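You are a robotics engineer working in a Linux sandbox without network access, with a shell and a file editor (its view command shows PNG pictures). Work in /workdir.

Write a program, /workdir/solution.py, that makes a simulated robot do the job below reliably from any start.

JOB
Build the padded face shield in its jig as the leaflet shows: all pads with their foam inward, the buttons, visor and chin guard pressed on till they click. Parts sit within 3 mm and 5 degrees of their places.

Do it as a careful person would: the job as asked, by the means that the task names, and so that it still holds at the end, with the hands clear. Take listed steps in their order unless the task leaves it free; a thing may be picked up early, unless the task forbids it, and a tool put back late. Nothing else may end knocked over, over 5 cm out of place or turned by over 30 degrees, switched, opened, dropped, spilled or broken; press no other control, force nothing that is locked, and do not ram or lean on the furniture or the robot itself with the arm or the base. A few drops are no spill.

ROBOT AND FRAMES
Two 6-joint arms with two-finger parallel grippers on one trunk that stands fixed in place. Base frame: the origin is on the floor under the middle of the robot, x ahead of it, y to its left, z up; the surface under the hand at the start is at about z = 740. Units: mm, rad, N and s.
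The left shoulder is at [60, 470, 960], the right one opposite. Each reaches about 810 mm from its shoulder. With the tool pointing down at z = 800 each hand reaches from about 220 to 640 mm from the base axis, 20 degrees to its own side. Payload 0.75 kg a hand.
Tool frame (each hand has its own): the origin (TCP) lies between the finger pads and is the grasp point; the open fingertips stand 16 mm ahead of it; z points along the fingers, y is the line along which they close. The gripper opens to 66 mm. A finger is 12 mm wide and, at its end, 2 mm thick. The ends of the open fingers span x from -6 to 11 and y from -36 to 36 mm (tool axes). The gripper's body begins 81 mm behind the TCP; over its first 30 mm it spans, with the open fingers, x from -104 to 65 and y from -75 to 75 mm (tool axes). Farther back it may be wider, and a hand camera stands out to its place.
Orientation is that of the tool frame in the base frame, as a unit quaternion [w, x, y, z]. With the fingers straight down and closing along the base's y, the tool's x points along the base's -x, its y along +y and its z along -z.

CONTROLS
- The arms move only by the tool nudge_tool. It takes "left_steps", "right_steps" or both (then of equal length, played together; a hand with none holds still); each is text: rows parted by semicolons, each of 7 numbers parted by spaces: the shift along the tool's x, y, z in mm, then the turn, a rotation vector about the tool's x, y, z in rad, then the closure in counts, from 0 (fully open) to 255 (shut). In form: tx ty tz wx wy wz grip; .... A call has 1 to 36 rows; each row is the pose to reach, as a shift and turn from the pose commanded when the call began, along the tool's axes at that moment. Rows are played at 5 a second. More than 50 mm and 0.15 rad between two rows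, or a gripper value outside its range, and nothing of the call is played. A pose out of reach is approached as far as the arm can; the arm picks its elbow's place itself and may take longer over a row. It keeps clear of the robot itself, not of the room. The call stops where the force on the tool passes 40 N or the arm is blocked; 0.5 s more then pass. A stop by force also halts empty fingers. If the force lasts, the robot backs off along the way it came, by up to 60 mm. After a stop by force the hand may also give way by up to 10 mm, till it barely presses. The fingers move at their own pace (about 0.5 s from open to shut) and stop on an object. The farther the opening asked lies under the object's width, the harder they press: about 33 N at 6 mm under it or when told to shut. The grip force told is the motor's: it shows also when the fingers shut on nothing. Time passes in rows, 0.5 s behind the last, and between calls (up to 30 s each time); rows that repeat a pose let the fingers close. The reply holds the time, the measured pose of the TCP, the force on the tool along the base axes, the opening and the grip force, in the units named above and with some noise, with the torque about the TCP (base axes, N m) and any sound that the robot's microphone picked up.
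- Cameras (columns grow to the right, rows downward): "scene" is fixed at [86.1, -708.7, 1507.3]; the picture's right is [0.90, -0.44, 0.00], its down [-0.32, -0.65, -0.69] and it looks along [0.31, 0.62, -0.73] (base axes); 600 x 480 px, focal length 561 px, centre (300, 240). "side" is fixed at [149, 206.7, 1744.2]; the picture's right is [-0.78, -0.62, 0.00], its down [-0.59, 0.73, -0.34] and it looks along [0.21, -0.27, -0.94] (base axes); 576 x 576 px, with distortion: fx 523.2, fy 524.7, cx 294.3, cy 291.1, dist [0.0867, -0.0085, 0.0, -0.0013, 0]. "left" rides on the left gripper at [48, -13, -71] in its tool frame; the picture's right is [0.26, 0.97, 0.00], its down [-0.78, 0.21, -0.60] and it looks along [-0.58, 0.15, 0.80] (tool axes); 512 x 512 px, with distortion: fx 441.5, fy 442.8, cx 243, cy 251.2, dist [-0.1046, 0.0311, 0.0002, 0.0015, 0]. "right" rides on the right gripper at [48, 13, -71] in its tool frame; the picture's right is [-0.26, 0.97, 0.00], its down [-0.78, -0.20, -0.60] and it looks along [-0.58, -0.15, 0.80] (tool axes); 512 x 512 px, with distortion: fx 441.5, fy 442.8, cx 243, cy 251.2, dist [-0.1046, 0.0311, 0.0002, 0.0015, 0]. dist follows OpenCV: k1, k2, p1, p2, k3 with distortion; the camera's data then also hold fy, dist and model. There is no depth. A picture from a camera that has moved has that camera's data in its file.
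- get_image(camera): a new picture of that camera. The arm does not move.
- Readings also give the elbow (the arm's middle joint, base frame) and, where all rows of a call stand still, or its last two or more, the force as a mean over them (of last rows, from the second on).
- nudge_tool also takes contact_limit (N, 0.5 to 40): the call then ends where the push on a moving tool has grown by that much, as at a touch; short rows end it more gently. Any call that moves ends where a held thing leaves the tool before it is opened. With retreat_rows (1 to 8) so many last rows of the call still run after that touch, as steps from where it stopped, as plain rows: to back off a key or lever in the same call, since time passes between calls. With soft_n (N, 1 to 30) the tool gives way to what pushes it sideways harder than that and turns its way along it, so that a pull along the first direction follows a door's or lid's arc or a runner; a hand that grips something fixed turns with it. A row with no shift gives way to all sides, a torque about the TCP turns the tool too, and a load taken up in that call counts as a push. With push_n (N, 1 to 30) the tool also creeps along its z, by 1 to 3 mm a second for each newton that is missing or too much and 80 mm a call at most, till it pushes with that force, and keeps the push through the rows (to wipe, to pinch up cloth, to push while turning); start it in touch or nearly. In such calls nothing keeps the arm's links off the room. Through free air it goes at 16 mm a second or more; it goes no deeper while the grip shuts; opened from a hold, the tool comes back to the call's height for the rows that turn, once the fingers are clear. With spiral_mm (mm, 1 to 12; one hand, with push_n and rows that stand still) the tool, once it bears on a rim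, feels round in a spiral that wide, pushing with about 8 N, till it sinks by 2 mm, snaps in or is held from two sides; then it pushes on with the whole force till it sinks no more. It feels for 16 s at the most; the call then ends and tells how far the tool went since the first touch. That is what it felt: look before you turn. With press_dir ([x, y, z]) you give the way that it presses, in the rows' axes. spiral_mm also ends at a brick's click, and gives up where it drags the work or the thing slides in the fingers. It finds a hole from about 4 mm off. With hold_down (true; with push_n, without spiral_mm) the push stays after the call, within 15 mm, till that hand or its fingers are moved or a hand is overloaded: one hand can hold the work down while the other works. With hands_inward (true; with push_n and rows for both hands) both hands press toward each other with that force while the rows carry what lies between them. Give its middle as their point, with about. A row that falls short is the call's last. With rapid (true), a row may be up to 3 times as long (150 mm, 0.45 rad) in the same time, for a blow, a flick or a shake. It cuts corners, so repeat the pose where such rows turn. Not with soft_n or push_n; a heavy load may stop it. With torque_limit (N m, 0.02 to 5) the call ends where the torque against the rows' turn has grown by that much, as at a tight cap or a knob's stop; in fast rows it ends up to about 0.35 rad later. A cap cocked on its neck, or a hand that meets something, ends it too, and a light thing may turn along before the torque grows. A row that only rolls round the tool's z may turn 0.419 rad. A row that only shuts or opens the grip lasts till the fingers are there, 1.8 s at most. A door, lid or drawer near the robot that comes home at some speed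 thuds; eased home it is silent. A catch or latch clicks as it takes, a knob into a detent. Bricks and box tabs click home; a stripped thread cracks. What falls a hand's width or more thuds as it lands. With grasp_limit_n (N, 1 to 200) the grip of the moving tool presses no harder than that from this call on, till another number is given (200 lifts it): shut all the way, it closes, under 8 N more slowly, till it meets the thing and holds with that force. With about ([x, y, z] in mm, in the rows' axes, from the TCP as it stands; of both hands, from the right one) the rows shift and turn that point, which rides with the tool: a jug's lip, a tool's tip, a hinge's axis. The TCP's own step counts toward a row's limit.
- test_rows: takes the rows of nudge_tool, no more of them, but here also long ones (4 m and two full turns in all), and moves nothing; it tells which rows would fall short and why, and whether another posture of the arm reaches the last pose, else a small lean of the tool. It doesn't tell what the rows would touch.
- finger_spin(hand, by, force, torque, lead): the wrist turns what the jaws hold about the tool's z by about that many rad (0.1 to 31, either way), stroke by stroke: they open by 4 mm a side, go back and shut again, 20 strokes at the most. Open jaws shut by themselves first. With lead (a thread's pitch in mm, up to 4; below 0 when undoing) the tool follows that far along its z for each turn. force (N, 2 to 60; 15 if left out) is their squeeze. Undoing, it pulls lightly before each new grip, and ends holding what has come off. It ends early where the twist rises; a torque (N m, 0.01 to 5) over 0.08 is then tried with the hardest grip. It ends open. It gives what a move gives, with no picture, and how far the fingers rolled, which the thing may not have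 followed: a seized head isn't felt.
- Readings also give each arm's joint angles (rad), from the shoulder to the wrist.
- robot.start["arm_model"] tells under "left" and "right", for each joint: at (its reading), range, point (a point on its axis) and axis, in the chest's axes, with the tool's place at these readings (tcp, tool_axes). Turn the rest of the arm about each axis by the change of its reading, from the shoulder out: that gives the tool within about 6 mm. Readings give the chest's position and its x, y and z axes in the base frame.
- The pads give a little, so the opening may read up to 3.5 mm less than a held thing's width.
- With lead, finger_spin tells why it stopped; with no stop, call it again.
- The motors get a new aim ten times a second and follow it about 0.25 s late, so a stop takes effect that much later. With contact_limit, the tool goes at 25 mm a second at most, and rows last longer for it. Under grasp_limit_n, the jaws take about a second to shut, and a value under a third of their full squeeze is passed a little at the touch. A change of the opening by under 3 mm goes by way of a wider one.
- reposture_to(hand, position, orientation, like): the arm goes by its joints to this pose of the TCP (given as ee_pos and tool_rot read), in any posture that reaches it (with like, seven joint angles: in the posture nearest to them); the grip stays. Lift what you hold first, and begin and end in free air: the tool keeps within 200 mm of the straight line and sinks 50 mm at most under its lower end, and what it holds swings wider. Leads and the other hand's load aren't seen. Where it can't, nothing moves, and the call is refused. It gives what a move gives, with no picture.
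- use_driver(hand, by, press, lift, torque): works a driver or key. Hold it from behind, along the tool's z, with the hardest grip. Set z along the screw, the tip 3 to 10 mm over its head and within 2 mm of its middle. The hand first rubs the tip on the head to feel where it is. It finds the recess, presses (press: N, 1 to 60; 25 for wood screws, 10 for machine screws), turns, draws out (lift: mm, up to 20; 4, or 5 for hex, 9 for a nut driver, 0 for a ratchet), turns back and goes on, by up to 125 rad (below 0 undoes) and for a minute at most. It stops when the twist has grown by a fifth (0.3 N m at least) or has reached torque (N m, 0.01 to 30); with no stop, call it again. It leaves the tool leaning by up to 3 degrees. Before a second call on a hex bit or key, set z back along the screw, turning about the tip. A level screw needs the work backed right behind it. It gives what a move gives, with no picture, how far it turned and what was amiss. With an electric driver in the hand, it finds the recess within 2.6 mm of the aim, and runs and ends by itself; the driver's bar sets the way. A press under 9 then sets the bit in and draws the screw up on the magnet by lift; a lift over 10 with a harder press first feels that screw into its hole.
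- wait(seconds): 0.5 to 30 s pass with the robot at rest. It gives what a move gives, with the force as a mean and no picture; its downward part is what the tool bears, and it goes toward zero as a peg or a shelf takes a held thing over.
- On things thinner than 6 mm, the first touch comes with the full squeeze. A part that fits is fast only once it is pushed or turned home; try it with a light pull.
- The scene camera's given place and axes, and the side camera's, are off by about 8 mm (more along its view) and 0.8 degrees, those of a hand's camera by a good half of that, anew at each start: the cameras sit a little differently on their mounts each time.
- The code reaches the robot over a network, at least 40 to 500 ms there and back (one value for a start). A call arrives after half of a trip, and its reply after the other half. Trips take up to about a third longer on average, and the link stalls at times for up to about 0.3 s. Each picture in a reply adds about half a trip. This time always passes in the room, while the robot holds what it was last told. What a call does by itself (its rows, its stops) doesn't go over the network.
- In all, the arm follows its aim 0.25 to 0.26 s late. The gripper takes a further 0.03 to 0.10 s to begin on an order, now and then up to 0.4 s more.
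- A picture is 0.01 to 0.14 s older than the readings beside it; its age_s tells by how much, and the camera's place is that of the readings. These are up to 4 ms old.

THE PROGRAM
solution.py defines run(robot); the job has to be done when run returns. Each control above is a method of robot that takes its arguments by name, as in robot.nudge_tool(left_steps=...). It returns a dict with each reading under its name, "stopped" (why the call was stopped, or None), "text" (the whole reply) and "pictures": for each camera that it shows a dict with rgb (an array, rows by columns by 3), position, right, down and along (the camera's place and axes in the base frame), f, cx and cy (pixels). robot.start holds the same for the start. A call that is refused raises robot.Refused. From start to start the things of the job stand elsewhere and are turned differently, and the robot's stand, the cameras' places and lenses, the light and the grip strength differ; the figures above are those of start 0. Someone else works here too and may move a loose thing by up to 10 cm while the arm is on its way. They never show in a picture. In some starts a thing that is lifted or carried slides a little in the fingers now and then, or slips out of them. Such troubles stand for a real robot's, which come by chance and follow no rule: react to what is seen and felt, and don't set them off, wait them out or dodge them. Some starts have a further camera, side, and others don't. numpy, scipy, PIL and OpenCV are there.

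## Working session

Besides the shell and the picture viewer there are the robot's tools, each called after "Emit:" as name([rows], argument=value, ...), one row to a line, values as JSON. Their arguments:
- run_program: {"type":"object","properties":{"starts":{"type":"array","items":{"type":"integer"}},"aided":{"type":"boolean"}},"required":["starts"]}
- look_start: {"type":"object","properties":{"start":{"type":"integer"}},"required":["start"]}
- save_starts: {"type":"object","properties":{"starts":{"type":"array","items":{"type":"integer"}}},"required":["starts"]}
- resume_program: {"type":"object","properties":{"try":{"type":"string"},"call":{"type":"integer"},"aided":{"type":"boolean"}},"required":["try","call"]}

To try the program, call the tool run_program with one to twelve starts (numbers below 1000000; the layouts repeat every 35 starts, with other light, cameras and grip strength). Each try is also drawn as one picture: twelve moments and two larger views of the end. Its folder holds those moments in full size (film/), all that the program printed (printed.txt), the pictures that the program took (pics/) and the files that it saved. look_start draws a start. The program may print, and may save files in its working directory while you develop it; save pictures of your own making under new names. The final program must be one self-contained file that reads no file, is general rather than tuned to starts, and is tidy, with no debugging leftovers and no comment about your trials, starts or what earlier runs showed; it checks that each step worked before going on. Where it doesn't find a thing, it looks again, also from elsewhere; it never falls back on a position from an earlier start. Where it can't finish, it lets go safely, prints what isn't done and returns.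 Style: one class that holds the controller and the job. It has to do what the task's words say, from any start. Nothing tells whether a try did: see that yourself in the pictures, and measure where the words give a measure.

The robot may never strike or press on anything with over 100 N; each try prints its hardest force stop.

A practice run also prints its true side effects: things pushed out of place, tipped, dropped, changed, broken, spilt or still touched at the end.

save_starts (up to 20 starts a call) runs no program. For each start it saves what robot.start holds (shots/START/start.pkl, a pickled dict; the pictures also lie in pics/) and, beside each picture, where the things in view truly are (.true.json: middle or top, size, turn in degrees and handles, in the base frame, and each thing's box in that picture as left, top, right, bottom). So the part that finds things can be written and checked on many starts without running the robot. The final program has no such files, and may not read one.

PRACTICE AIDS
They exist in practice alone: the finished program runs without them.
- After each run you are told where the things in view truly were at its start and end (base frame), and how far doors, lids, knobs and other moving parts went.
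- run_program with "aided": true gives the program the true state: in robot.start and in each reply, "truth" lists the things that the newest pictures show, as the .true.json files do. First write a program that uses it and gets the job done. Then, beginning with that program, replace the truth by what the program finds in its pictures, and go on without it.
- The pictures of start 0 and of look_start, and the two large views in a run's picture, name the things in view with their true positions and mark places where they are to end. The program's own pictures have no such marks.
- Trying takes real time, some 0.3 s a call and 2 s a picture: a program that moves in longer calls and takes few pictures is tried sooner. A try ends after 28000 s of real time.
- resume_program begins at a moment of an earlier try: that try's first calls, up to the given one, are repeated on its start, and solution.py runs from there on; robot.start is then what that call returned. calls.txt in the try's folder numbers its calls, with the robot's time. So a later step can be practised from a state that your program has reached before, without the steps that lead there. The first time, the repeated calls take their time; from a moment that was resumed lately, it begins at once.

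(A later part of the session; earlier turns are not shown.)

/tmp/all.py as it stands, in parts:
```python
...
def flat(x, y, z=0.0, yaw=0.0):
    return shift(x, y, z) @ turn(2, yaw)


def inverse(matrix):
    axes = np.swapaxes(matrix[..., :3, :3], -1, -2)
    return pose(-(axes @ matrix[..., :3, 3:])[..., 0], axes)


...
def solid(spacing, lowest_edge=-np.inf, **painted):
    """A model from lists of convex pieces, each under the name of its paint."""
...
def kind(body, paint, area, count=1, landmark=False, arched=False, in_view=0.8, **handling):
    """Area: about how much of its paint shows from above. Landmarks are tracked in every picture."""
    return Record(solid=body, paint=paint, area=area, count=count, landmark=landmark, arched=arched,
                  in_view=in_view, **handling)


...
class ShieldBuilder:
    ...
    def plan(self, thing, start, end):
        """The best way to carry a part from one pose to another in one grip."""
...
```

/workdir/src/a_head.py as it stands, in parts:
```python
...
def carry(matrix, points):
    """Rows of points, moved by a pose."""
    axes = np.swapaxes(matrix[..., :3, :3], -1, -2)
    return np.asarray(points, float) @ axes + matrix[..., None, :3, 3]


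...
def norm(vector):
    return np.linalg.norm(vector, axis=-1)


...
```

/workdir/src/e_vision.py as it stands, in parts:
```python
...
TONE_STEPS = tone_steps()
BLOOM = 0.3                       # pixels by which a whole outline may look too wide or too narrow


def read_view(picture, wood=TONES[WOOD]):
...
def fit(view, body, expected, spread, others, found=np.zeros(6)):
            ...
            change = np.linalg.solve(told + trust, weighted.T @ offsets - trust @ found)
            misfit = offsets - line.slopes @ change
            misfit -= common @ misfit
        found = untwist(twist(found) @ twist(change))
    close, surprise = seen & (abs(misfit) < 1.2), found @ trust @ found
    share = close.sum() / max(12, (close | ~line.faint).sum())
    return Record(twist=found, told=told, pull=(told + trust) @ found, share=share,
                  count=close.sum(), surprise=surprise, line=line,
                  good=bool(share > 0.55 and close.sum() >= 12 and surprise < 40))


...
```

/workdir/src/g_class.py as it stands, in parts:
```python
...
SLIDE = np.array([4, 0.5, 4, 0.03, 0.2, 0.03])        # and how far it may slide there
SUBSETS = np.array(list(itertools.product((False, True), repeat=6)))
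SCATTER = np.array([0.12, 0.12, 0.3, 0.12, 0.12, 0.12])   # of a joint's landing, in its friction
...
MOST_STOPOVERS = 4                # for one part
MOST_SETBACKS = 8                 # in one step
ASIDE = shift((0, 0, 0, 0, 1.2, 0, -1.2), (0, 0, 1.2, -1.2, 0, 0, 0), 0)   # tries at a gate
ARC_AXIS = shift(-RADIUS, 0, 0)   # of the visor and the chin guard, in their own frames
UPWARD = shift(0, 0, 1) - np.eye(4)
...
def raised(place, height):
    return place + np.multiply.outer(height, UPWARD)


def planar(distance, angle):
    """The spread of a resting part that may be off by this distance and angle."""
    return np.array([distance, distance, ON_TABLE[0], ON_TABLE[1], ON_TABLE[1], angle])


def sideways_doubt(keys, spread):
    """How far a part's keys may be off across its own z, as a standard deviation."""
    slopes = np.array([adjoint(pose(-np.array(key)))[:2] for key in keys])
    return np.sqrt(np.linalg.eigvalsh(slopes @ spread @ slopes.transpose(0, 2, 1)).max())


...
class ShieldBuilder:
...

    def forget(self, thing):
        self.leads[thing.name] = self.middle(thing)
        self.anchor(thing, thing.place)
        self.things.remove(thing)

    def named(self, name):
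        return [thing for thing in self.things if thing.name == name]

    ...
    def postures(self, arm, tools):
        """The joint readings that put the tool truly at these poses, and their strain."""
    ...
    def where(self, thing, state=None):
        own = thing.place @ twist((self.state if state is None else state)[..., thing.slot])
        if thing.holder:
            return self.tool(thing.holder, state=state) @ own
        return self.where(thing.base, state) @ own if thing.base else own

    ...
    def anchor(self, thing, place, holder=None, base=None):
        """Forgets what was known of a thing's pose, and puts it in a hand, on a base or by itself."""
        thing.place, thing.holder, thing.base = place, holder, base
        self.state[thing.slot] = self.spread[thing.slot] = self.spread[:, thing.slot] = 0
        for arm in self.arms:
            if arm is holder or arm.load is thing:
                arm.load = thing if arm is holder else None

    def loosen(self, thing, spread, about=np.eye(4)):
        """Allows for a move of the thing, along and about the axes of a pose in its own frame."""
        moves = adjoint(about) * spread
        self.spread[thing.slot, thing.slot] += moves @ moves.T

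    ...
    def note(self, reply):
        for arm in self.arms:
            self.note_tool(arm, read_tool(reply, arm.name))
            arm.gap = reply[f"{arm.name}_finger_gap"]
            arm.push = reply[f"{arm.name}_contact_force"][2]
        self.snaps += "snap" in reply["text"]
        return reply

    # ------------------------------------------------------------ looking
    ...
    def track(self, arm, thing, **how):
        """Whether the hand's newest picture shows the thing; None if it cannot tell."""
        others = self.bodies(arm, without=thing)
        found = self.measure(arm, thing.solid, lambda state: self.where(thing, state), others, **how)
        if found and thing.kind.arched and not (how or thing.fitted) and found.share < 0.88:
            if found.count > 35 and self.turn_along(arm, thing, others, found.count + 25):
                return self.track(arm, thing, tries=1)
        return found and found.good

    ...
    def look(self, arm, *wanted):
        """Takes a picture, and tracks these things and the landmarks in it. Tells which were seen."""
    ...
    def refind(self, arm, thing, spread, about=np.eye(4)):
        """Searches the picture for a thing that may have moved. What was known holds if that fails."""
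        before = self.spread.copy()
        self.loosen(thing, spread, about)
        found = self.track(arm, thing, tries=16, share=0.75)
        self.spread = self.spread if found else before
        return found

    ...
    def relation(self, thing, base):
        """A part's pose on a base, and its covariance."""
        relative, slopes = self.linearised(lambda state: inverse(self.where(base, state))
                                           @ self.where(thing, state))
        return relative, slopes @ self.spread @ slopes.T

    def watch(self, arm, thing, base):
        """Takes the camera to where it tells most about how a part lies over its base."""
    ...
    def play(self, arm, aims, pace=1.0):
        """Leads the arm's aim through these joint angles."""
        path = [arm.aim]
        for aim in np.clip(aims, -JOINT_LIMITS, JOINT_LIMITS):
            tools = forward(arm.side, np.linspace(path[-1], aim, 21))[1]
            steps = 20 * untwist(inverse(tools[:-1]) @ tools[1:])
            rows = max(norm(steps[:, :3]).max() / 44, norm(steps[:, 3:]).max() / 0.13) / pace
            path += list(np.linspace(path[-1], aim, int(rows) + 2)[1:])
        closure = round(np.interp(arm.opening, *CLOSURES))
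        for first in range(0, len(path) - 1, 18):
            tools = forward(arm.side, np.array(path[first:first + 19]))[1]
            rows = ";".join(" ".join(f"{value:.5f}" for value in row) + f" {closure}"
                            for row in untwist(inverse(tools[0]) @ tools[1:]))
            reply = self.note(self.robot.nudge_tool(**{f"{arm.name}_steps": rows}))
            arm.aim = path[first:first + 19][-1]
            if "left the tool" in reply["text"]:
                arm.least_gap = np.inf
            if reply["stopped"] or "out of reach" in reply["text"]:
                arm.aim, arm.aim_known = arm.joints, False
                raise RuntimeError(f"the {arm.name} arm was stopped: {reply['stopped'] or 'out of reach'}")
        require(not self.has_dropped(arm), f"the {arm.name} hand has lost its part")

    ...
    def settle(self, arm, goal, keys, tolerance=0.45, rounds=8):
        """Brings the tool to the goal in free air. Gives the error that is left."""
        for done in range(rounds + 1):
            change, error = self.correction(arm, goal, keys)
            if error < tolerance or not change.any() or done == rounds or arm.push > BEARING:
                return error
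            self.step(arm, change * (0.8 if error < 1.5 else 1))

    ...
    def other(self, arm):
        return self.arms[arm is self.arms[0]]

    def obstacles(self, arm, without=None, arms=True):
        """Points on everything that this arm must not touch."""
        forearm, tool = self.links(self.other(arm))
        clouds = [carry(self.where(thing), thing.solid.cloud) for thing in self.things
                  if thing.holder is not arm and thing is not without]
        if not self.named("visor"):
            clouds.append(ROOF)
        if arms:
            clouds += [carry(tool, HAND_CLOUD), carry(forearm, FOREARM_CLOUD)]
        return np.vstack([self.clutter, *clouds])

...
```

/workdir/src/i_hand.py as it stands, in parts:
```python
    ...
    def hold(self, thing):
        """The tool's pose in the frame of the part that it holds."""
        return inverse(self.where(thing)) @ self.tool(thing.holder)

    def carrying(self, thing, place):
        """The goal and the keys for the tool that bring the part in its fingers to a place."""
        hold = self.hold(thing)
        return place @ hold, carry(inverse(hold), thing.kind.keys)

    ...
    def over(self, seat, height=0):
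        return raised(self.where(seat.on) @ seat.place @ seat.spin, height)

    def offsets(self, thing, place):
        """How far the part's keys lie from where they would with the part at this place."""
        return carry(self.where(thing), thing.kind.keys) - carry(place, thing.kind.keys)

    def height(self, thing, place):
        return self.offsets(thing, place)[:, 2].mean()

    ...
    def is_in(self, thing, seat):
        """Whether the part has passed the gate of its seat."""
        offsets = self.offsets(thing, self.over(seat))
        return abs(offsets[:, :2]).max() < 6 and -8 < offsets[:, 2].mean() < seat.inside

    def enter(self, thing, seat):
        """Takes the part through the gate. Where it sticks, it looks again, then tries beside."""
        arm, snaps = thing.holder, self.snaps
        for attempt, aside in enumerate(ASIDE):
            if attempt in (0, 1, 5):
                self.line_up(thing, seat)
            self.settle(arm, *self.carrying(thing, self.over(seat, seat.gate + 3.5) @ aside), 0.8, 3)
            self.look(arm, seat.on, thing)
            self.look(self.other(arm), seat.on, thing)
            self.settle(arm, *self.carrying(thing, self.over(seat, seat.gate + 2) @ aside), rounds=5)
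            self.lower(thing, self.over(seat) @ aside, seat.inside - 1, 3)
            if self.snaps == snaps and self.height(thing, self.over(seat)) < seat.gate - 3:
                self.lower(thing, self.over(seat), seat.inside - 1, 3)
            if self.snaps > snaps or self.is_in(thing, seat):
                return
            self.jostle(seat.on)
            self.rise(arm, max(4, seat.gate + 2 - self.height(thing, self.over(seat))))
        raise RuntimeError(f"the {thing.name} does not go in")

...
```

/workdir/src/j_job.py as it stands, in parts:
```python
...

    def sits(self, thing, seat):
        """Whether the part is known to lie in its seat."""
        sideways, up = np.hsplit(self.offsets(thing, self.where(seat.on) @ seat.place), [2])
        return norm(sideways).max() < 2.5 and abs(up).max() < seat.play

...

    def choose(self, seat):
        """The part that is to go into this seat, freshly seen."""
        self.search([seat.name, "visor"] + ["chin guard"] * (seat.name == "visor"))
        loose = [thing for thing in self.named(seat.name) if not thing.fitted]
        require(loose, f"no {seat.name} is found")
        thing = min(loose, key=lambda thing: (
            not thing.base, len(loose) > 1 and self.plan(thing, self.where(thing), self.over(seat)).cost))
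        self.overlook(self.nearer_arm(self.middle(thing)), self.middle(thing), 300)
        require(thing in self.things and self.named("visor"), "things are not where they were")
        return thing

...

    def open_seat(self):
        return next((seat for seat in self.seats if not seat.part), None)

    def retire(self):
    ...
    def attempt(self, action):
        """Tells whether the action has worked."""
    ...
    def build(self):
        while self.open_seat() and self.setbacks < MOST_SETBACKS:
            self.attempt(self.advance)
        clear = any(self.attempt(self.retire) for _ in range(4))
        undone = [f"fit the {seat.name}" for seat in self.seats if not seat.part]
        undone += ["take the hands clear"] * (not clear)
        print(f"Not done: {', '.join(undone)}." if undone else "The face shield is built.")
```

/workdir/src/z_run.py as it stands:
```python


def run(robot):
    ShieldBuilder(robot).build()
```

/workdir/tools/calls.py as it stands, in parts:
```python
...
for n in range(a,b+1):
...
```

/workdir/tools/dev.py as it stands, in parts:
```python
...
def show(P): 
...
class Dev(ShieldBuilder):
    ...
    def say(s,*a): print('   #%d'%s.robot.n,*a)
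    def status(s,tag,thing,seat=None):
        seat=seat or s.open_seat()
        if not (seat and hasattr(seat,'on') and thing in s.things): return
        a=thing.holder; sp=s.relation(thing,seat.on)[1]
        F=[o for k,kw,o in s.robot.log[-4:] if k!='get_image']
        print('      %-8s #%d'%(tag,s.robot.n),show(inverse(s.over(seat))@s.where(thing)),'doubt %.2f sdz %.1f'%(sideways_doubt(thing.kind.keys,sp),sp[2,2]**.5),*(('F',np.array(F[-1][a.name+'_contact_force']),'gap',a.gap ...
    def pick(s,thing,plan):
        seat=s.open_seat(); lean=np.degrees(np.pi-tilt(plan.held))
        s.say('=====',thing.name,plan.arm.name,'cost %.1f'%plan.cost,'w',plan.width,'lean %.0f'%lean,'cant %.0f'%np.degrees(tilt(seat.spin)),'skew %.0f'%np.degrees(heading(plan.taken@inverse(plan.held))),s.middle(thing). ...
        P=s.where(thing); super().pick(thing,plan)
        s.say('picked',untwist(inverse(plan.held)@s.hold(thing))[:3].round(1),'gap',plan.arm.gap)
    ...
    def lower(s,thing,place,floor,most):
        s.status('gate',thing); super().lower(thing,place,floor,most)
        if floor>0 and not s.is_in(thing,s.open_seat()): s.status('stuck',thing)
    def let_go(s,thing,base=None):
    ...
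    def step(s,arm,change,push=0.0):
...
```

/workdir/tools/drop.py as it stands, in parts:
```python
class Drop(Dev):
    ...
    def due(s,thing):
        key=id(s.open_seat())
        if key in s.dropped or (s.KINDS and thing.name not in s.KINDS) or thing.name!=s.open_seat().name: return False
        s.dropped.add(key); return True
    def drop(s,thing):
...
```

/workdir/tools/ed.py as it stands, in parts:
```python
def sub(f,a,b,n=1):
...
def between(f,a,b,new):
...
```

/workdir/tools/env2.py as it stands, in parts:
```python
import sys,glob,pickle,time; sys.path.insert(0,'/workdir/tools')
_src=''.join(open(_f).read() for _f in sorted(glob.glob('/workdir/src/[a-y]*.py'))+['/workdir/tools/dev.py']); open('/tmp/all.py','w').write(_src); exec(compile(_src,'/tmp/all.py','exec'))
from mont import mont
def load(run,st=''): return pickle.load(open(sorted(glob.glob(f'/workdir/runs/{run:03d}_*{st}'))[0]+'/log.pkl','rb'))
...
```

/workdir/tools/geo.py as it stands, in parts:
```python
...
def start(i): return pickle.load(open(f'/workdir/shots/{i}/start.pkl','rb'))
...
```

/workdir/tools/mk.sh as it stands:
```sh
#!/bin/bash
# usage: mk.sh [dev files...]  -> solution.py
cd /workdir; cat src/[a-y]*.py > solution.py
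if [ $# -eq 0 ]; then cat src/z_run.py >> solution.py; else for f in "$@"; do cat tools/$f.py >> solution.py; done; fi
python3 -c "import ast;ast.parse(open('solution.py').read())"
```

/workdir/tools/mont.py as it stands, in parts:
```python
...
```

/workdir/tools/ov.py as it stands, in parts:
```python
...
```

```bash
cd /workdir && cat > /tmp/e2.py <<'E'
exec(open('/workdir/tools/ed.py').read())
S='src/h_survey.py'; J='src/j_job.py'
sub(G,"""            if "left the tool" in reply["text"]:
                arm.least_gap = np.inf
""","")
sub(G,"""            arm.push = reply[f"{arm.name}_contact_force"][2]
""","""            arm.push = reply[f"{arm.name}_contact_force"][2]
            if f"({arm.name} hand): the held thing left" in reply["text"]:
                arm.least_gap = np.inf
""")
sub(G,"""SUBSETS = np""","""KNOCK = np.array([3, 3, 3, 0.03, 0.03, 0.04])         # how far a fitted part may be knocked
SUBSETS = np""")
sub(G,"""MOST_SETBACKS = 8                 # in one step
""","""MOST_SETBACKS = 8                 # in one step
MOST_ATTEMPTS = 80                # in the whole job
""")
sub(G,"""    def forget(self, thing):
        self.leads""","""    def riders(self, base):
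        \"\"\"All that sits on a thing, the topmost first.\"\"\"
        return [rider for thing in self.things if base and thing.base is base
                for rider in (*self.riders(thing), thing)]

    def forget(self, thing):
        for rider in self.riders(thing):
            self.forget(rider)
        for seat in self.seats:
            seat.part = None if seat.part is thing else seat.part
        self.leads""")
sub(G,"""        if found and thing.kind.arched and not (how or thing.fitted) and found.share < 0.88:
""","""        if found and thing.kind.landmark and thing.fitted and not how and found.surprise > SURPRISE:
            return self.refind(arm, thing, KNOCK)
        if found and thing.kind.arched and not (how or thing.fitted) and found.share < 0.88:
""")
sub(E,"surprise < 40))","surprise < SURPRISE))")
sub(E,"too wide or too narrow\n","too wide or too narrow\nSURPRISE = 40                     # the squared number of deviations by which a fit may be off\n")
sub(G,"""        clouds = [carry(self.where(thing), thing.solid.cloud) for thing in self.things
                  if thing.holder is not arm and thing is not without]
""","""        spared = [without, arm.load, *self.riders(arm.load)]
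        clouds = [carry(self.where(thing), thing.solid.cloud) for thing in self.things
                  if thing not in spared]
""")
sub(I,"""            self.settle(arm, *self.carrying(thing, self.over(seat, seat.gate + 3.5) @ aside), 0.8, 3)
""","""            for above in (9, 3.5):
                if self.height(thing, self.over(seat)) > seat.gate + above - 3:
                    self.settle(arm, *self.carrying(thing, self.over(seat, seat.gate + above) @ aside),
                                0.8, 3)
""")
between(J,"    def sits(self","    def choose(",'''    def misfit(self, thing, seat):
        """How far the part may lie from its seat, as a share of what is allowed."""
        sideways, up = np.hsplit(self.offsets(thing, self.where(seat.on) @ seat.place), [2])
        doubt = sideways_doubt(thing.kind.keys, self.relation(thing, seat.on)[1])
        return max((norm(sideways).max() + min(doubt, 1)) / 2.8, abs(up).max() / seat.play)

    def verify(self, arm, thing, seat):
        """Looks at a part that this hand has just let go of. Tells whether it lies in its seat."""
        seen = 0
        for view, watcher in enumerate((arm, self.other(arm), arm, arm, self.other(arm))):
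            if view < 2 or self.watch(watcher, thing, seat.on):
                seen += bool(self.look(watcher, seat.on, thing)[1]
                             or self.refind(watcher, thing, (3, 3, 3, 0.1, 0.1, 0.1)))
            if seen > 1 and self.misfit(thing, seat) < 0.6 + view / 10:
                return True
        if not (seen or thing.fitted):
            self.forget(thing)
        return False

''')
sub(J,"""        loose = [thing for thing in self.named(seat.name) if not thing.fitted]
""","""        loose = [seat.part] if seat.part else [t for t in self.named(seat.name) if not t.fitted]
""")
sub(J,"""        return next((seat for seat in self.seats if not seat.part), None)
""","""        return next(filter(self.is_open, self.seats), None)
""")
sub(J,"""    def open_seat(self):
""","""    def is_open(self, seat):
        \"\"\"Whether a seat is empty, or its part has been knocked out of place.\"\"\"
        return not seat.part or seat.part.kind.landmark and self.misfit(seat.part, seat) > 1.5

    def open_seat(self):
""")
sub(J,"""        while self.open_seat() and self.setbacks < MOST_SETBACKS:
            self.attempt(self.advance)
""","""        for _ in range(MOST_ATTEMPTS):
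            if self.open_seat() and self.setbacks < MOST_SETBACKS:
                self.attempt(self.advance)
""")
sub(J,"for seat in self.seats if not seat.part]\n        undone","for seat in self.seats if self.is_open(seat)]\n        undone")
E
cat tools/ed.py; python3 /tmp/e2.py; grep -n "Record\b" src/a_head.py; grep -n "not in\| in self.things" src/*.py | cut -c1-140
```

```text
def sub(f,a,b,n=1):
    f='/workdir/'+f; s=open(f).read(); assert s.count(a)>=1,(f,a); open(f,'w').write(s.replace(a,b) if n==0 else s.replace(a,b,n))
def between(f,a,b,new):
    f='/workdir/'+f; s=open(f).read(); i=s.index(a); j=s.index(b,i) if b else len(s); open(f,'w').write(s[:i]+new+s[j:])
A,B,C,D,E,F,G,H,I='src/a_head.py src/b_solids.py src/c_parts.py src/d_arm.py src/e_vision.py src/f_find.py src/g_class.py src/h_plan.py src/i_hand.py'.split()
11:from types import SimpleNamespace as Record
src/g_class.py:99:        return [rider for thing in self.things if base and thing.base is base
src/g_class.py:112:        return [thing for thing in self.things if thing.name == name]
src/g_class.py:197:        bodies += [(thing.solid, self.where(thing)) for thing in self.things if thing is not without]
src/g_class.py:257:        for thing in self.things:
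src/g_class.py:258:            if thing not in wanted and not thing.holder and (thing.kind.landmark or not thing.base):
src/g_class.py:391:        clouds = [carry(self.where(thing), thing.solid.cloud) for thing in self.things
src/g_class.py:392:                  if thing not in spared]
src/h_plan.py:68:        others = [carry(self.where(other), other.solid.cloud) for other in self.things
src/j_job.py:31:        require(thing in self.things and self.named("visor"), "things are not where they were")
```

```bash
cd /workdir && cat > tools/knock.py <<'E'
class Knock(Dev):
    """puts the frame onto the jig's guides unbeknown to the filter, to try the repair"""
    def __init__(s,robot):
        super().__init__(robot); s.todo={2,6,10,11}; s.rng=np.random.default_rng(int(abs(robot.start['left_ee_pos'][0])*10))
    def fill(s,seat):
        k=[i for i,x in enumerate(s.seats) if x is seat][0]
        if k in s.todo:
            s.todo.discard(k); frame,jig=s.seats[0].part,s.named('jig')[0]
            P=s.where(frame); plan=s.plan(frame,P,P); s.say('KNOCK',k,'cost',plan.cost)
            if np.isfinite(plan.cost):
                s.pick(frame,plan); arm=plan.arm; hold=s.hold(frame)
                M=flat(*s.rng.uniform(-4,4,2),0,s.rng.choice([-1,1])*s.rng.uniform(0.03,0.07))
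                s.step(arm,s.postures(arm,raised(P,8)@hold)[0]-arm.joints)
                s.step(arm,s.postures(arm,raised(P@M,8)@hold)[0]-arm.joints)
                s.let_go(frame,jig); s.anchor(frame,s.seats[0].place,base=jig); s.loosen(frame,planar(0.5,0.005))
                T=[t for t in s.robot.get_image(camera='scene').get('truth',[]) if 'frame' in t['name']]
                s.say('KNOCKED',show(M),[(t['centre'],t['yaw'],t['tilt']) for t in T])
        super().fill(seat)
Dev0=Dev; Dev=Knock
E
python3 - <<'E'
s=open('/workdir/tools/dev.py').read()
s=s.replace("""        seat=s.open_seat(); lean=""","""        seat=s.seat; lean=""").replace("seat=seat or s.open_seat()","seat=seat or s.seat").replace("s.is_in(thing,s.open_seat())","s.is_in(thing,s.seat)")
s=s.replace("""    def pick(s,thing,plan):""","""    seat=None
    def fill(s,seat):
        s.seat=seat
        if s.seats[0].part: s.say('frame misfit %.2f'%s.misfit(s.seats[0].part,s.seats[0]),show(inverse(s.seats[0].place)@s.relation(s.seats[0].part,s.seats[0].on)[0]),'REDO '+seat.name if seat.part else '')
        super().fill(seat)
    def pick(s,thing,plan):""")
open('/workdir/tools/dev.py','w').write(s)
s=open('/workdir/tools/drop.py').read().replace('s.open_seat()','s.seat'); open('/workdir/tools/drop.py','w').write(s)
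E
tools/mk.sh dev knock x11
```

```text
(no output)
```

Emit:
run_program(starts=[0,6,9], aided=true)

```text
start 0: the program ran to its end; ended at 1181 s after 842 calls; force stops 0; side effects: none; picture: runs/037_start0/film.png
truly, at the start (base frame, mm): shield frame middle [347.0, 224.0, 753.0], turned 171.0 degrees; back strap middle [558.0, 225.0, 747.0], turned 48.0 degrees; wide pad middle [600.0, -379.0, 749.0], turned -42.0 degrees; wide pad middle [440.0, -192.0, 749.0], turned -50.0 degrees; wide pad middle [526.0, -223.0, 749.0], turned 158.0 degrees; wide pad middle [310.0, -257.0, 749.0], turned 95.0 degrees; temple pad middle [581.0, -224.0, 749.0], turned 86.0 degrees; temple pad middle [270.0, -197.0, 749.0], turned -156.0 degrees; strap button middle [286.0, -359.0, 746.0], turned 140.0 degrees; strap button middle [291.0, -102.0, 746.0], turned -160.0 degrees; shield visor middle [431.0, -449.0, 820.0], turned 166.0 degrees; chin guard middle [377.0, -275.0, 747.0], turned 90.0 degrees
truly, at the end (base frame, mm): shield frame middle [476.0, -20.0, 761.0], turned -91.0 degrees; back strap middle [377.0, -19.0, 763.0], turned -91.0 degrees; wide pad middle [360.0, -18.0, 763.0], turned 89.0 degrees; wide pad middle [532.0, -21.0, 759.0], turned -91.0 degrees; wide pad middle [512.0, -68.0, 759.0], turned -136.0 degrees; wide pad middle [514.0, 26.0, 759.0], turned -46.0 degrees; temple pad middle [467.0, 47.0, 759.0], turned -1.0 degrees; temple pad middle [465.0, -87.0, 759.0], turned 179.0 degrees; strap button middle [393.0, -91.0, 775.0], turned 153.0 degrees; strap button middle [394.0, 53.0, 775.0], turned -109.0 degrees; shield visor middle [530.0, -21.0, 831.0], turned -90.0 degrees; chin guard middle [550.0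, -21.0, 911.0], turned -90.0 degrees; clip packet middle [410.0, -580.0, 751.0], turned -95.0 degrees; ear saver bundle middle [320.0, -630.0, 750.0], turned -86.0 degrees; elastic roll middle [410.0, -680.0, 750.0], turned -90.0 degrees; pad packet middle [510.0, -640.0, 751.0], turned -95.0 degrees
calls 842 pics 179 cpu 181 setbacks 2 stuck 4 The face shield is built.

start 6: the program ran to its end; ended at 1324 s after 786 calls; force stops 0; side effects: none; picture: runs/037_start6/film.png
truly, at the start (base frame, mm): shield frame middle [401.0, 216.0, 753.0], turned -3.0 degrees; back strap middle [568.0, 140.0, 747.0], turned -90.0 degrees; wide pad middle [455.0, -219.0, 749.0], turned -29.0 degrees; wide pad middle [397.0, -270.0, 749.0], turned -173.0 degrees; wide pad middle [464.0, -349.0, 749.0], turned 159.0 degrees; wide pad middle [315.0, -268.0, 749.0], turned 19.0 degrees; temple pad middle [304.0, -14.0, 749.0], turned 71.0 degrees; temple pad middle [557.0, -222.0, 749.0], turned 13.0 degrees; strap button middle [296.0, -143.0, 746.0], turned 62.0 degrees; strap button middle [391.0, 78.0, 746.0], turned 117.0 degrees; shield visor middle [631.0, -350.0, 820.0], turned -155.0 degrees; chin guard middle [508.0, -491.0, 747.0], turned -149.0 degrees; leaflet middle [769.0, -38.0, 873.0], turned -84.0 degrees
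truly, at the end (base frame, mm): shield frame middle [472.0, -72.0, 766.0], turned -88.0 degrees; back strap middle [374.0, -76.0, 772.0], turned -88.0 degrees; wide pad middle [511.0, -118.0, 762.0], turned -133.0 degrees; wide pad middle [506.0, -23.0, 761.0], turned -43.0 degrees; wide pad middle [357.0, -76.0, 772.0], turned 92.0 degrees; wide pad middle [528.0, -71.0, 760.0], turned -88.0 degrees; temple pad middle [463.0, -140.0, 765.0], turned -178.0 degrees; temple pad middle [459.0, -6.0, 763.0], turned 2.0 degrees; strap button middle [393.0, -147.0, 784.0], turned 118.0 degrees; strap button middle [387.0, -3.0, 782.0], turned 111.0 degrees; shield visor middle [529.0, -69.0, 833.0], turned -88.0 degrees; chin guard middle [508.0, -491.0, 747.0], turned -149.0 degrees; clip packet middle [410.0, -630.0, 751.0], turned -95.0 degrees; ear saver bundle middle [320.0, -680.0, 750.0], turned -86.0 degrees; elastic roll middle [410.0, -730.0, 750.0], turned -90.0 degrees; pad packet middle [510.0, -690.0, 751.0], turned -95.0 degrees
calls 786 pics 171 cpu 221 setbacks 10 stuck 3 Not done: fit the frame, fit the chin guard.

start 9: the program ran to its end; ended at 986 s after 704 calls; force stops 0; side effects: none; picture: runs/037_start9/film.png
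truly, at the start (base frame, mm): shield frame middle [354.0, 267.0, 753.0], turned -93.0 degrees; back strap middle [570.0, 265.0, 747.0], turned 138.0 degrees; wide pad middle [363.0, -397.0, 749.0], turned -30.0 degrees; wide pad middle [378.0, -328.0, 749.0], turned -68.0 degrees; wide pad middle [312.0, -166.0, 749.0], turned 17.0 degrees; wide pad middle [392.0, -199.0, 749.0], turned -94.0 degrees; temple pad middle [296.0, -434.0, 749.0], turned -52.0 degrees; temple pad middle [559.0, -175.0, 749.0], turned 2.0 degrees; strap button middle [294.0, -36.0, 746.0], turned 108.0 degrees; strap button middle [309.0, -91.0, 746.0], turned -99.0 degrees; shield visor middle [540.0, -447.0, 820.0], turned 61.0 degrees; chin guard middle [444.0, -236.0, 747.0], turned -83.0 degrees; clip packet middle [410.0, -580.0, 751.0], turned -95.0 degrees; ear saver bundle middle [320.0, -630.0, 750.0], turned -86.0 degrees; pad packet middle [510.0, -640.0, 751.0], turned -95.0 degrees; elastic roll middle [410.0, -680.0, 750.0], turned -90.0 degrees
truly, at the end (base frame, mm): shield frame middle [476.0, -21.0, 761.0], turned -91.0 degrees; back strap middle [377.0, -19.0, 763.0], turned -91.0 degrees; wide pad middle [512.0, -69.0, 759.0], turned -136.0 degrees; wide pad middle [533.0, -23.0, 759.0], turned -91.0 degrees; wide pad middle [513.0, 26.0, 759.0], turned -46.0 degrees; wide pad middle [360.0, -19.0, 763.0], turned 89.0 degrees; temple pad middle [464.0, -88.0, 759.0], turned 179.0 degrees; temple pad middle [466.0, 46.0, 759.0], turned -1.0 degrees; strap button middle [395.0, 52.0, 775.0], turned 52.0 degrees; strap button middle [392.0, -91.0, 775.0], turned -51.0 degrees; shield visor middle [530.0, -22.0, 831.0], turned -91.0 degrees; chin guard middle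 [550.0, -23.0, 911.0], turned -91.0 degrees; clip packet middle [410.0, -580.0, 751.0], turned -95.0 degrees; ear saver bundle middle [320.0, -630.0, 750.0], turned -86.0 degrees; elastic roll middle [410.0, -680.0, 750.0], turned -90.0 degrees; pad packet middle [510.0, -640.0, 751.0], turned -95.0 degrees
calls 704 pics 159 cpu 205 setbacks 1 stuck 1 The face shield is built.
```

```bash
cd /workdir && for s in 0 6 9; do echo == $s; grep -E "KNOCK|Setback|REDO|refind frame|refind strap" runs/037_start$s/trace.txt | cut -c1-150; grep "frame misfit" runs/037_start$s/trace.txt | awk '{printf "%s ",$4}'; echo; done
```

```text
== 0
   #35 refind frame left False 
Setback: the frame is not where it was.
   #39 refind frame left False 
Setback: things are not where they were.
   #133 KNOCK 2 cost 2.2821039501944966
   #147 KNOCKED (0.8 -2.6 0.0 | 0.0 -0.0 yaw 3.7) [([477.0, -25.0, 766.0], -87.0, 3)]
   #149 refind strap right True (4.0 -8.2 0.6 | -0.7 -4.7 yaw 4.3)
   #167 refind frame left True (0.3 -5.6 5.0 | -2.9 0.1 yaw 2.8)
   #167 refind strap left True (-1.9 8.3 -0.3 | -0.2 -0.2 yaw -4.3)
   #194 frame misfit 4.55 (2.0 -6.8 4.0 | -2.6 -0.7 yaw 3.4) REDO frame
   #429 KNOCK 6 cost 2.231959496698157
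   #446 KNOCKED (4.0 -3.2 0.0 | 0.0 -0.0 yaw -2.6) [([477.0, -27.0, 766.0], -94.0, 2)]
   #449 refind frame right True (2.6 -7.3 7.7 | -0.9 -0.1 yaw -4.4)
   #494 frame misfit 4.87 (0.9 -4.5 4.1 | -1.6 1.4 yaw -4.9) REDO frame
   #713 KNOCK 10 cost 14.760268502773725
   #730 KNOCKED (2.7 1.0 0.0 | 0.0 -0.0 yaw 1.8) [([476.0, -19.0, 763.0], -89.0, 1)]
   #777 KNOCK 11 cost 15.100800017576871
   #794 KNOCKED (0.8 -2.4 0.0 | 0.0 -0.0 yaw -3.7) [([476.0, -21.0, 761.0], -90.0, 0)]
0.37 0.26 4.55 0.50 0.36 0.44 0.26 4.87 0.59 0.52 0.43 0.26 0.26 
== 6
Setback: the left arm was stopped: stopped in row 2 (left hand): the held thing left the tool; the commanded pose is now the measured one.
Setback: the right arm was stopped: stopped in row 1 (left hand): the held thing left the tool; the commanded pose is now the measured one.
   #148 refind strap left True (-1.8 5.6 14.1 | -1.4 -0.3 yaw -0.7)
   #177 KNOCK 2 cost 1.9152465836005135
   #196 KNOCKED (-3.2 -2.8 0.0 | 0.0 -0.0 yaw -3.3) [([472.0, -73.0, 765.0], -93.0, 2)]
   #200 refind frame left True (-3.5 -2.9 2.9 | -1.3 1.6 yaw -2.9)
   #221 refind strap right True (-1.3 0.5 -1.5 | 0.5 -4.0 yaw -1.1)
   #238 frame misfit 3.38 (-3.9 -2.7 3.5 | -1.4 1.8 yaw -2.8) REDO frame
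   #256 refind frame right True (2.0 0.8 -9.2 | -0.3 -1.3 yaw -0.8)
   #444 KNOCK 6 cost 1.9065347870008338
   #462 KNOCKED (-1.1 3.1 0.0 | 0.0 -0.0 yaw -2.0) [([476.0, -71.0, 761.0], -91.0, 0)]
   #681 KNOCK 10 cost 6.591669692388958
   #699 KNOCKED (-3.0 -1.9 0.0 | 0.0 -0.0 yaw 2.7) [([471.0, -72.0, 766.0], -88.0, 3)]
   #721 refind frame left True (-3.6 -2.2 4.3 | -0.9 2.5 yaw 2.1)
   #744 frame misfit 4.49 (-4.1 -2.6 5.3 | -1.1 2.8 yaw 2.0) REDO frame
Setback: the frame cannot be reached.
   #750 frame misfit 4.49 (-4.3 -2.9 5.3 | -1.0 2.8 yaw 2.1) REDO frame
Setback: the frame cannot be reached.
   #754 frame misfit 4.46 (-4.3 -3.0 5.3 | -1.0 2.7 yaw 2.2) REDO frame
Setback: the frame cannot be reached.
   #758 frame misfit 4.39 (-4.3 -2.9 5.3 | -1.0 2.7 yaw 2.1) REDO frame
Setback: the frame cannot be reached.
   #763 frame misfit 4.40 (-4.3 -2.9 5.2 | -1.0 2.7 yaw 2.1) REDO frame
Setback: the frame cannot be reached.
   #769 frame misfit 4.38 (-4.3 -2.9 5.2 | -1.0 2.7 yaw 2.1) REDO frame
Setback: the frame cannot be reached.
   #773 frame misfit 4.37 (-4.3 -2.9 5.1 | -0.9 2.8 yaw 2.1) REDO frame
Setback: the frame cannot be reached.
   #778 frame misfit 4.35 (-4.3 -3.0 5.1 | -0.9 2.7 yaw 2.1) REDO frame
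Setback: the frame cannot be reached.
0.53 0.45 0.26 3.38 0.46 0.56 0.53 0.26 1.26 1.22 1.21 0.26 4.49 4.49 4.46 4.39 4.40 4.38 4.37 4.35 
== 9
   #139 KNOCK 2 cost 2.224173815585057
   #155 KNOCKED (2.0 1.5 0.0 | 0.0 -0.0 yaw -3.6) [([476.0, -22.0, 763.0], -92.0, 1)]
   #157 refind strap right True (0.6 2.8 1.9 | -0.1 -6.9 yaw -1.0)
Setback: the wide pad is not home.
   #371 KNOCK 6 cost 2.2221512882943113
   #389 KNOCKED (-1.5 1.7 0.0 | 0.0 -0.0 yaw 3.5) [([476.0, -20.0, 761.0], -90.0, 0)]
   #581 KNOCK 10 cost inf
   #652 KNOCK 11 cost inf
0.36 0.26 1.45 1.23 1.38 1.12 0.26 0.53 0.44 0.56 1.20 1.25 
```

```bash
cd /workdir && awk '/===== strap/{f=1} /#177 KNOCK/{f=0} f' runs/037_start6/trace.txt | grep -v '^     [a-z ]* \(ok\|BAD\)' | grep -v "settle" | cut -c1-170 | head -60
```

```text
   #96 ===== strap left cost 2.0 w 3.2 lean 21 cant 0 skew -0 [569. 140.]
 pic o028_l #99 (550.3 139.9 798.2 | -0.7 20.7 yaw 90.3) gap 28.0
 pic o029_l #107 (552.9 140.2 760.3 | -0.3 21.3 yaw 90.1) gap 28.0
   #108 picked [-1.9  0.   0.5] gap 2.4
      push 0   #109 (191.7 209.7 17.0 | 0.3 0.2 yaw 0.5) doubt 1.92 sdz 1.2 F [ 3.8 -2.9 -7.3] gap 2.4
 pic o030_l #110 (553.8 139.2 792.7 | -0.1 21.2 yaw 90.1) gap 2.4
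      lineup   #110 (191.2 209.5 17.2 | 0.3 0.1 yaw 0.2) doubt 0.82 sdz 0.8 F [ 3.8 -2.9 -7.3] gap 2.4
 pic o031_l #112 (358.7 -69.0 810.8 | -0.4 21.4 yaw 89.7) gap 2.1
 pic o032_r #115 (431.0 -144.2 881.0 | 33.9 -49.7 yaw -158.5) gap 66.1
      hover    #115 (-1.2 -3.3 31.3 | 1.9 0.2 yaw 0.0) doubt 0.39 sdz 0.4 F [-7.1 12.6  0.9] gap 2.1
      push 0   #116 (0.9 0.3 30.2 | -0.1 -0.1 yaw 0.2) doubt 0.60 sdz 0.6 F [ 12.2 -18.1  -5.4] gap 2.1
      push 0   #117 (-0.3 0.5 29.9 | -0.1 0.2 yaw -0.0) doubt 0.61 sdz 0.6 F [-4.9  6.3 -2.5] gap 2.1
   #118 nudge_tool stopped in row 2 (left hand): the held thing left the tool; the commanded pose is now the measured one ['stopped in row 2 (left hand): the held thing l
Setback: the left arm was stopped: stopped in row 2 (left hand): the held thing left the tool; the commanded pose is now the measured one.
   #119 nudge_tool stopped in row 1 (left hand): the held thing left the tool; the commanded pose is now the measured one ['stopped in row 1 (left hand): the held thing l
Setback: the right arm was stopped: stopped in row 1 (left hand): the held thing left the tool; the commanded pose is now the measured one.
   #119 forget strap [378.19 -68.86]
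   #123 frame misfit 0.45 (-0.6 0.0 0.2 | -0.1 -0.0 yaw -0.3) 
 pic o033_r #126 (354.2 -70.7 1014.8 | 9.9 -23.8 yaw 168.3) gap 66.1
   #126 new strap (400.4 -68.7 740.0 | 0.0 -0.0 yaw -0.3)
 pic o034_r #128 (446.5 -112.5 936.9 | 1.2 -49.3 yaw 132.2) gap 66.1
   #128 ===== strap right cost 3.0 w 3.2 lean 7 cant 0 skew 0 [378. -69.]
 pic o035_r #130 (381.7 -120.2 800.6 | 0.5 7.2 yaw 134.3) gap 28.0
 pic o036_r #136 (383.7 -125.6 765.0 | -0.7 7.1 yaw 134.3) gap 26.9
 pic o037_r #139 (383.0 -125.4 764.7 | -0.8 7.6 yaw 134.5) gap 27.6
   #140 picked [ 0.5  0.  -4.9] gap 2.4
      push 0   #141 (3.8 -4.6 16.7 | -0.2 0.3 yaw 0.6) doubt 2.68 sdz 1.6 F [-0.3  0.4 -6.6] gap 2.4
 pic o038_r #142 (384.0 -124.9 796.7 | -0.6 7.5 yaw 134.6) gap 2.4
      lineup   #142 (0.6 -7.3 18.6 | 0.5 -0.1 yaw 0.8) doubt 0.71 sdz 1.3 F [-0.3  0.4 -6.6] gap 2.4
 pic o039_r #144 (382.0 -117.0 816.7 | -0.9 7.9 yaw 134.2) gap 2.4
 pic o040_l #148 (263.3 -63.6 915.1 | -34.1 -49.4 yaw -81.5) gap 66.1
   #148 refind strap left True (-1.8 5.6 14.1 | -1.4 -0.3 yaw -0.7)
 pic o041_l #153 (392.8 46.6 920.8 | -36.7 4.1 yaw 126.6) gap 66.1
      hover    #153 (1.1 -0.7 33.1 | 0.2 0.9 yaw -0.1) doubt 0.40 sdz 0.4 F [-0.1 -0.6  2.9] gap 2.4
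      push 0   #154 (-0.4 0.5 28.1 | -0.2 0.6 yaw 0.3) doubt 0.44 sdz 0.5 F [-2.  -2.5  3.9] gap 2.4
      push 0   #155 (0.1 0.1 22.4 | -0.3 0.6 yaw -0.2) doubt 0.47 sdz 0.5 F [-2.9 -3.8  2.9] gap 2.4
 pic o042_r #156 (384.5 -125.1 786.4 | -0.9 7.3 yaw 134.6) gap 2.4
 pic o043_l #157 (393.4 47.4 919.7 | -36.7 3.9 yaw 126.7) gap 66.1
      push 0   #158 (1.2 0.8 21.3 | -0.1 0.7 yaw -0.1) doubt 0.35 sdz 0.4 F [ 4.4  5.3 -2.1] gap 2.4
      push 0   #159 (0.9 0.3 21.2 | -0.3 0.7 yaw -0.1) doubt 0.36 sdz 0.4 F [ 1.5  1.1 -2. ] gap 2.4
      push 0   #160 (0.6 0.1 21.2 | -0.3 0.9 yaw -0.2) doubt 0.37 sdz 0.4 F [-2.2 -1.2 -1.9] gap 2.4
      push 0   #161 (0.6 0.2 21.4 | -0.3 0.9 yaw -0.2) doubt 0.37 sdz 0.4 F [-1.1 -1.  -2.1] gap 2.4
      push 0   #162 (0.7 0.2 21.6 | -0.2 0.7 yaw -0.1) doubt 0.38 sdz 0.5 F [-0.9 -0.8 -2.6] gap 2.4
      gate     #162 (0.7 0.2 21.6 | -0.2 0.7 yaw -0.1) doubt 0.38 sdz 0.5 F [-0.9 -0.8 -2.6] gap 2.4
      push 0   #163 (1.6 2.2 20.6 | 0.2 0.5 yaw 0.1) doubt 0.40 sdz 0.5 F [1.8 1.5 4.4] gap 2.4
      push 3   #164 (0.0 -0.2 15.0 | -0.5 1.1 yaw -0.1) doubt 0.43 sdz 0.5 F [-5.4 -6.   2.9] gap 2.4
      push 0   #165 (-0.1 0.4 11.2 | -0.5 0.9 yaw 0.0) doubt 0.46 sdz 0.5 F [-3.6 -3.2  4.1] gap 2.4
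      push 0   #166 (0.4 1.3 11.5 | -0.2 0.8 yaw 0.1) doubt 0.47 sdz 0.5 F [2.1 1.4 1.8] gap 2.4
      push 3   #167 (0.2 -0.2 7.1 | -0.7 0.8 yaw 0.0) doubt 0.50 sdz 0.6 F [-0.1 -0.3  3.6] gap 2.4
      gate     #167 (0.2 -0.2 7.1 | -0.7 0.8 yaw 0.0) doubt 0.50 sdz 0.6 F [-0.1 -0.3  3.6] gap 2.4
      gate     #167 (0.2 -0.2 7.1 | -0.7 0.8 yaw 0.0) doubt 0.50 sdz 0.6 F [-0.1 -0.3  3.6] gap 2.4
      push 0   #168 (1.0 1.3 5.3 | -0.3 0.6 yaw 0.1) doubt 0.52 sdz 0.6 F [0.6 0.  4.2] gap 2.4
      push 0   #169 (1.0 1.5 3.5 | -0.3 0.6 yaw 0.0) doubt 0.54 sdz 0.6 F [0.9 1.5 3.1] gap 2.4
      push 0   #170 (0.4 0.9 0.5 | -0.4 0.7 yaw 0.0) doubt 0.55 sdz 0.6 F [-2.4 -3.2  4.1] gap 2.4
      push 0   #171 (0.7 0.5 -0.4 | -0.5 0.7 yaw -0.1) doubt 0.56 sdz 0.6 F [-2.1 -3.2  5.6] gap 2.4
      push 3   #172 (0.7 0.4 -0.4 | -0.5 0.7 yaw -0.1) doubt 0.56 sdz 0.6 F [-1.7 -2.7  8. ] gap 2.4
      pressed  #172 (0.7 0.4 -0.4 | -0.5 0.7 yaw -0.1) doubt 0.56 sdz 0.6 F [-1.7 -2.7  8. ] gap 2.4
      push 1   #173 (0.8 0.5 -0.2 | -0.5 0.7 yaw -0.1) doubt 0.56 sdz 0.6 F [-0.9  0.3 -1.1] gap 2.4
 pic o044_r #176 (386.2 -122.3 802.9 | -1.0 7.6 yaw 135.1) gap 12.2
 pic o045_l #177 (392.9 47.8 916.4 | -36.8 3.6 yaw 126.8) gap 66.1
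```

```bash
cd /workdir && python3 tools/calls.py 037 6 108 123 | cut -c1-175; sed -n '108,120p' runs/037_start6/calls.txt | tr '\n' ';'; rm -f v/a.png; python3 tools/ov.py 37_6 30 31 32 33 34 35 -s 480
```

```text
108 nudge_tool left 3 (545.7 141.6 760.5 | -2.4 20.7 yaw 89.6) J [ 0.48  1.    0.99  0.39  1.05 -1.29] elbow [ 313.  338. 1071.] F [-5.  3. -0.] gap 2.4 left joints allow a tu
109 nudge_tool left 3 (547.1 141.1 792.5 | -2.2 20.7 yaw 89.5) J [ 0.48  0.95  0.98  0.38  1.11 -1.26] elbow [ 307.  341. 1086.] F [ 4. -3. -7.] gap 2.4 left joints allow a tu
110 get_image left
111 nudge_tool left 14 (354.1 -62.5 808.5 | -1.7 19.6 yaw 89.0) J [ 1.    0.91  1.01  0.26  0.97 -0.72] elbow [ 208.  241. 1098.] F [-3.  4.  4.] gap 2.1 left joints allow a t
112 get_image left
113 nudge_tool left 1 (356.0 -65.1 811.4 | -1.6 16.4 yaw 88.9) J [ 1.01  0.95  0.91  0.21  1.07 -0.67] elbow [ 209.  235. 1087.] F [-9. 15.  3.] gap 2.1 left joints allow a tu
114 nudge_tool right 10 (420.0 -146.7 877.5 | 32.0 -51.0 yaw -158.3) J [0.38 0.93 1.15 1.03 1.78 0.32] elbow [ 317. -368. 1092.] F [-15.  -6.   2.] gap 66.1 right joints allow
115 get_image right
116 nudge_tool left 2 (357.9 -61.5 809.2 | -1.3 18.5 yaw 88.9) J [ 1.    0.92  0.98  0.24  1.   -0.7 ] elbow [ 209.  240. 1095.] F [ 12. -18.  -5.] gap 2.1 left joints allow a
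117 nudge_tool left 1 (356.8 -61.2 809.1 | -1.6 18.5 yaw 88.7) J [ 1.    0.92  0.98  0.24  1.   -0.71] elbow [ 209.  240. 1095.] F [-5.  6. -2.] gap 2.1 left joints allow a tu
118 nudge_tool left 2 (357.4 -61.8 802.1 | -1.4 18.7 yaw 88.7) J [ 1.    0.93  0.98  0.24  0.99 -0.71] elbow [ 210.  239. 1092.] F [-4.  6. -1.] gap 0.0 left joints allow a tu
119 nudge_tool right 2 (421.3 -146.1 877.4 | 32.0 -51.0 yaw -158.3) J [0.38 0.93 1.14 1.03 1.78 0.33] elbow [ 317. -368. 1090.] F [-0.  0.  0.] gap 66.1 right joints allow a t
120 nudge_tool left 3 (359.8 -66.8 837.9 | -0.5 20.2 yaw 88.2) J [ 1.    0.88  0.96  0.24  1.02 -0.71] elbow [ 206.  245. 1106.] F [ 2. -3. -6.] gap 0.0 left joints allow a tu
121 reposture_to left 1 (359.9 -66.5 839.2 | -0.6 20.1 yaw 88.2) J [ 1.    0.88  0.96  0.24  1.03 -0.7 ] elbow [ 206.  245. 1106.] F [ 2. -3. -1.] gap 0.0 
122 nudge_tool right 3 (422.1 -145.3 905.4 | 32.8 -50.1 yaw -158.0) J [0.38 0.88 1.14 1.04 1.8  0.36] elbow [ 310. -371. 1105.] F [ 5.  3. -7.] gap 66.1 right joints allow a t
123 reposture_to right 1 (422.1 -145.2 905.9 | 33.0 -50.0 yaw -157.9) J [0.38 0.88 1.14 1.04 1.8  0.36] elbow [ 310. -371. 1105.] F [-1. -0. -2.] gap 66.1 
108 232.1 s nudge_tool;109 233.6 s nudge_tool;110 233.9 s get_image;111 237.9 s nudge_tool;112 238.2 s get_image;113 239.6 s nudge_tool;114 244.7 s nudge_tool;115 245.0 s get_image;116 246.6 s nudge_tool;117 247.6 s nudge_tool;118 249.4 s nudge_tool;119 250.4 s nudge_tool;120 251.8 s nudge_tool;
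```

View /workdir/v/a.png

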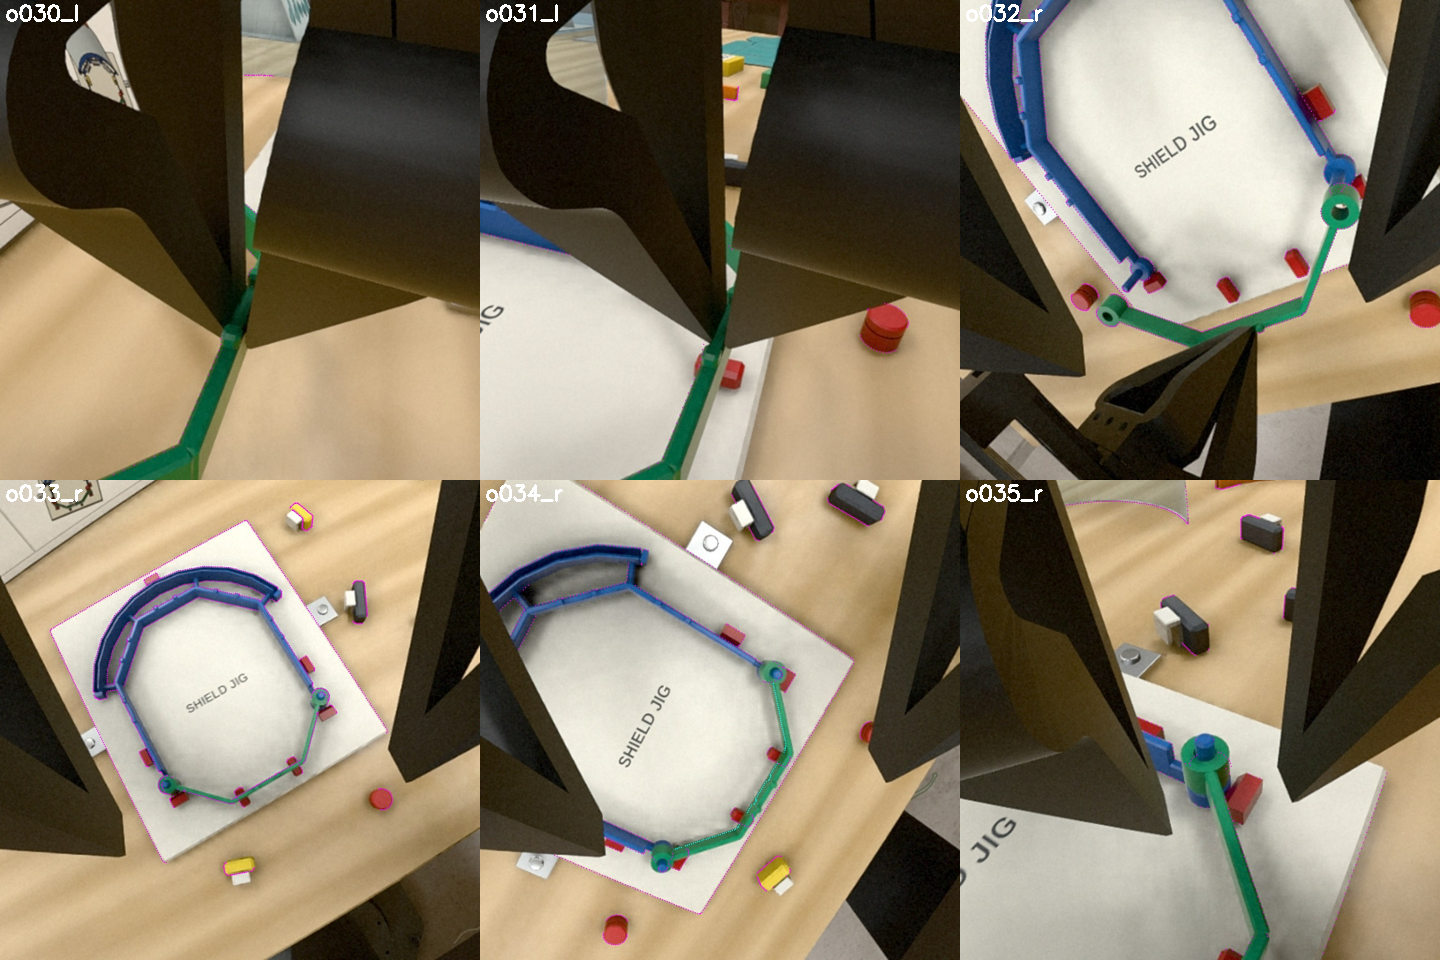

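```bash
cd /workdir && awk '/#108 picked/{f=1} /#119 forget/{f=0} f' runs/037_start6/trace.txt | grep -E "pic |^     strap" | cut -c1-120; python3 - <<'E'
exec(open('/workdir/tools/env2.py').read())
L=load(37,'start6')
for f in L['fits']:
    if f['name']=='strap' and 29<=f['pic']<=31: print(f['pic'],show(f['after']))
for n in range(108,120):
    o=L['log'][n-1][2]; print(n,o.get('left_finger_gap'),o.get('left_grip_force'),end='; ')
E
```

```text
 pic o030_l #110 (553.8 139.2 792.7 | -0.1 21.2 yaw 90.1) gap 2.4
     strap ok  share 0.97 n 33 surprise 0.0 [ 0.  -0.   0.1] [ 0.  -0.  -0.1]
 pic o031_l #112 (358.7 -69.0 810.8 | -0.4 21.4 yaw 89.7) gap 2.1
     strap ok  share 0.71 n 15 surprise 19.7 [-0.6  0.1 -1.1] [-3.6  0.2  0.5]
 pic o032_r #115 (431.0 -144.2 881.0 | 33.9 -49.7 yaw -158.5) gap 66.1
     strap ok  share 1.00 n 213 surprise 24.4 [ 0.3 -2.1 -4.8] [ 2.  -0.2  0.1]
29 (40.5 -15.4 98.9 | -56.3 -8.8 yaw 12.3)
30 (39.3 -15.8 98.8 | -56.2 -9.1 yaw 12.2)
31 (39.0 -16.8 99.1 | -53.0 -8.8 yaw 11.9)
108 2.4 33.0; 109 2.4 33.0; 110 None None; 111 2.1 33.7; 112 None None; 113 2.1 33.0; 114 2.1 33.0; 115 None None; 116 2.1 32.9; 117 2.1 33.1; 118 0.0 25.8; 119 0.0 25.9; 
```

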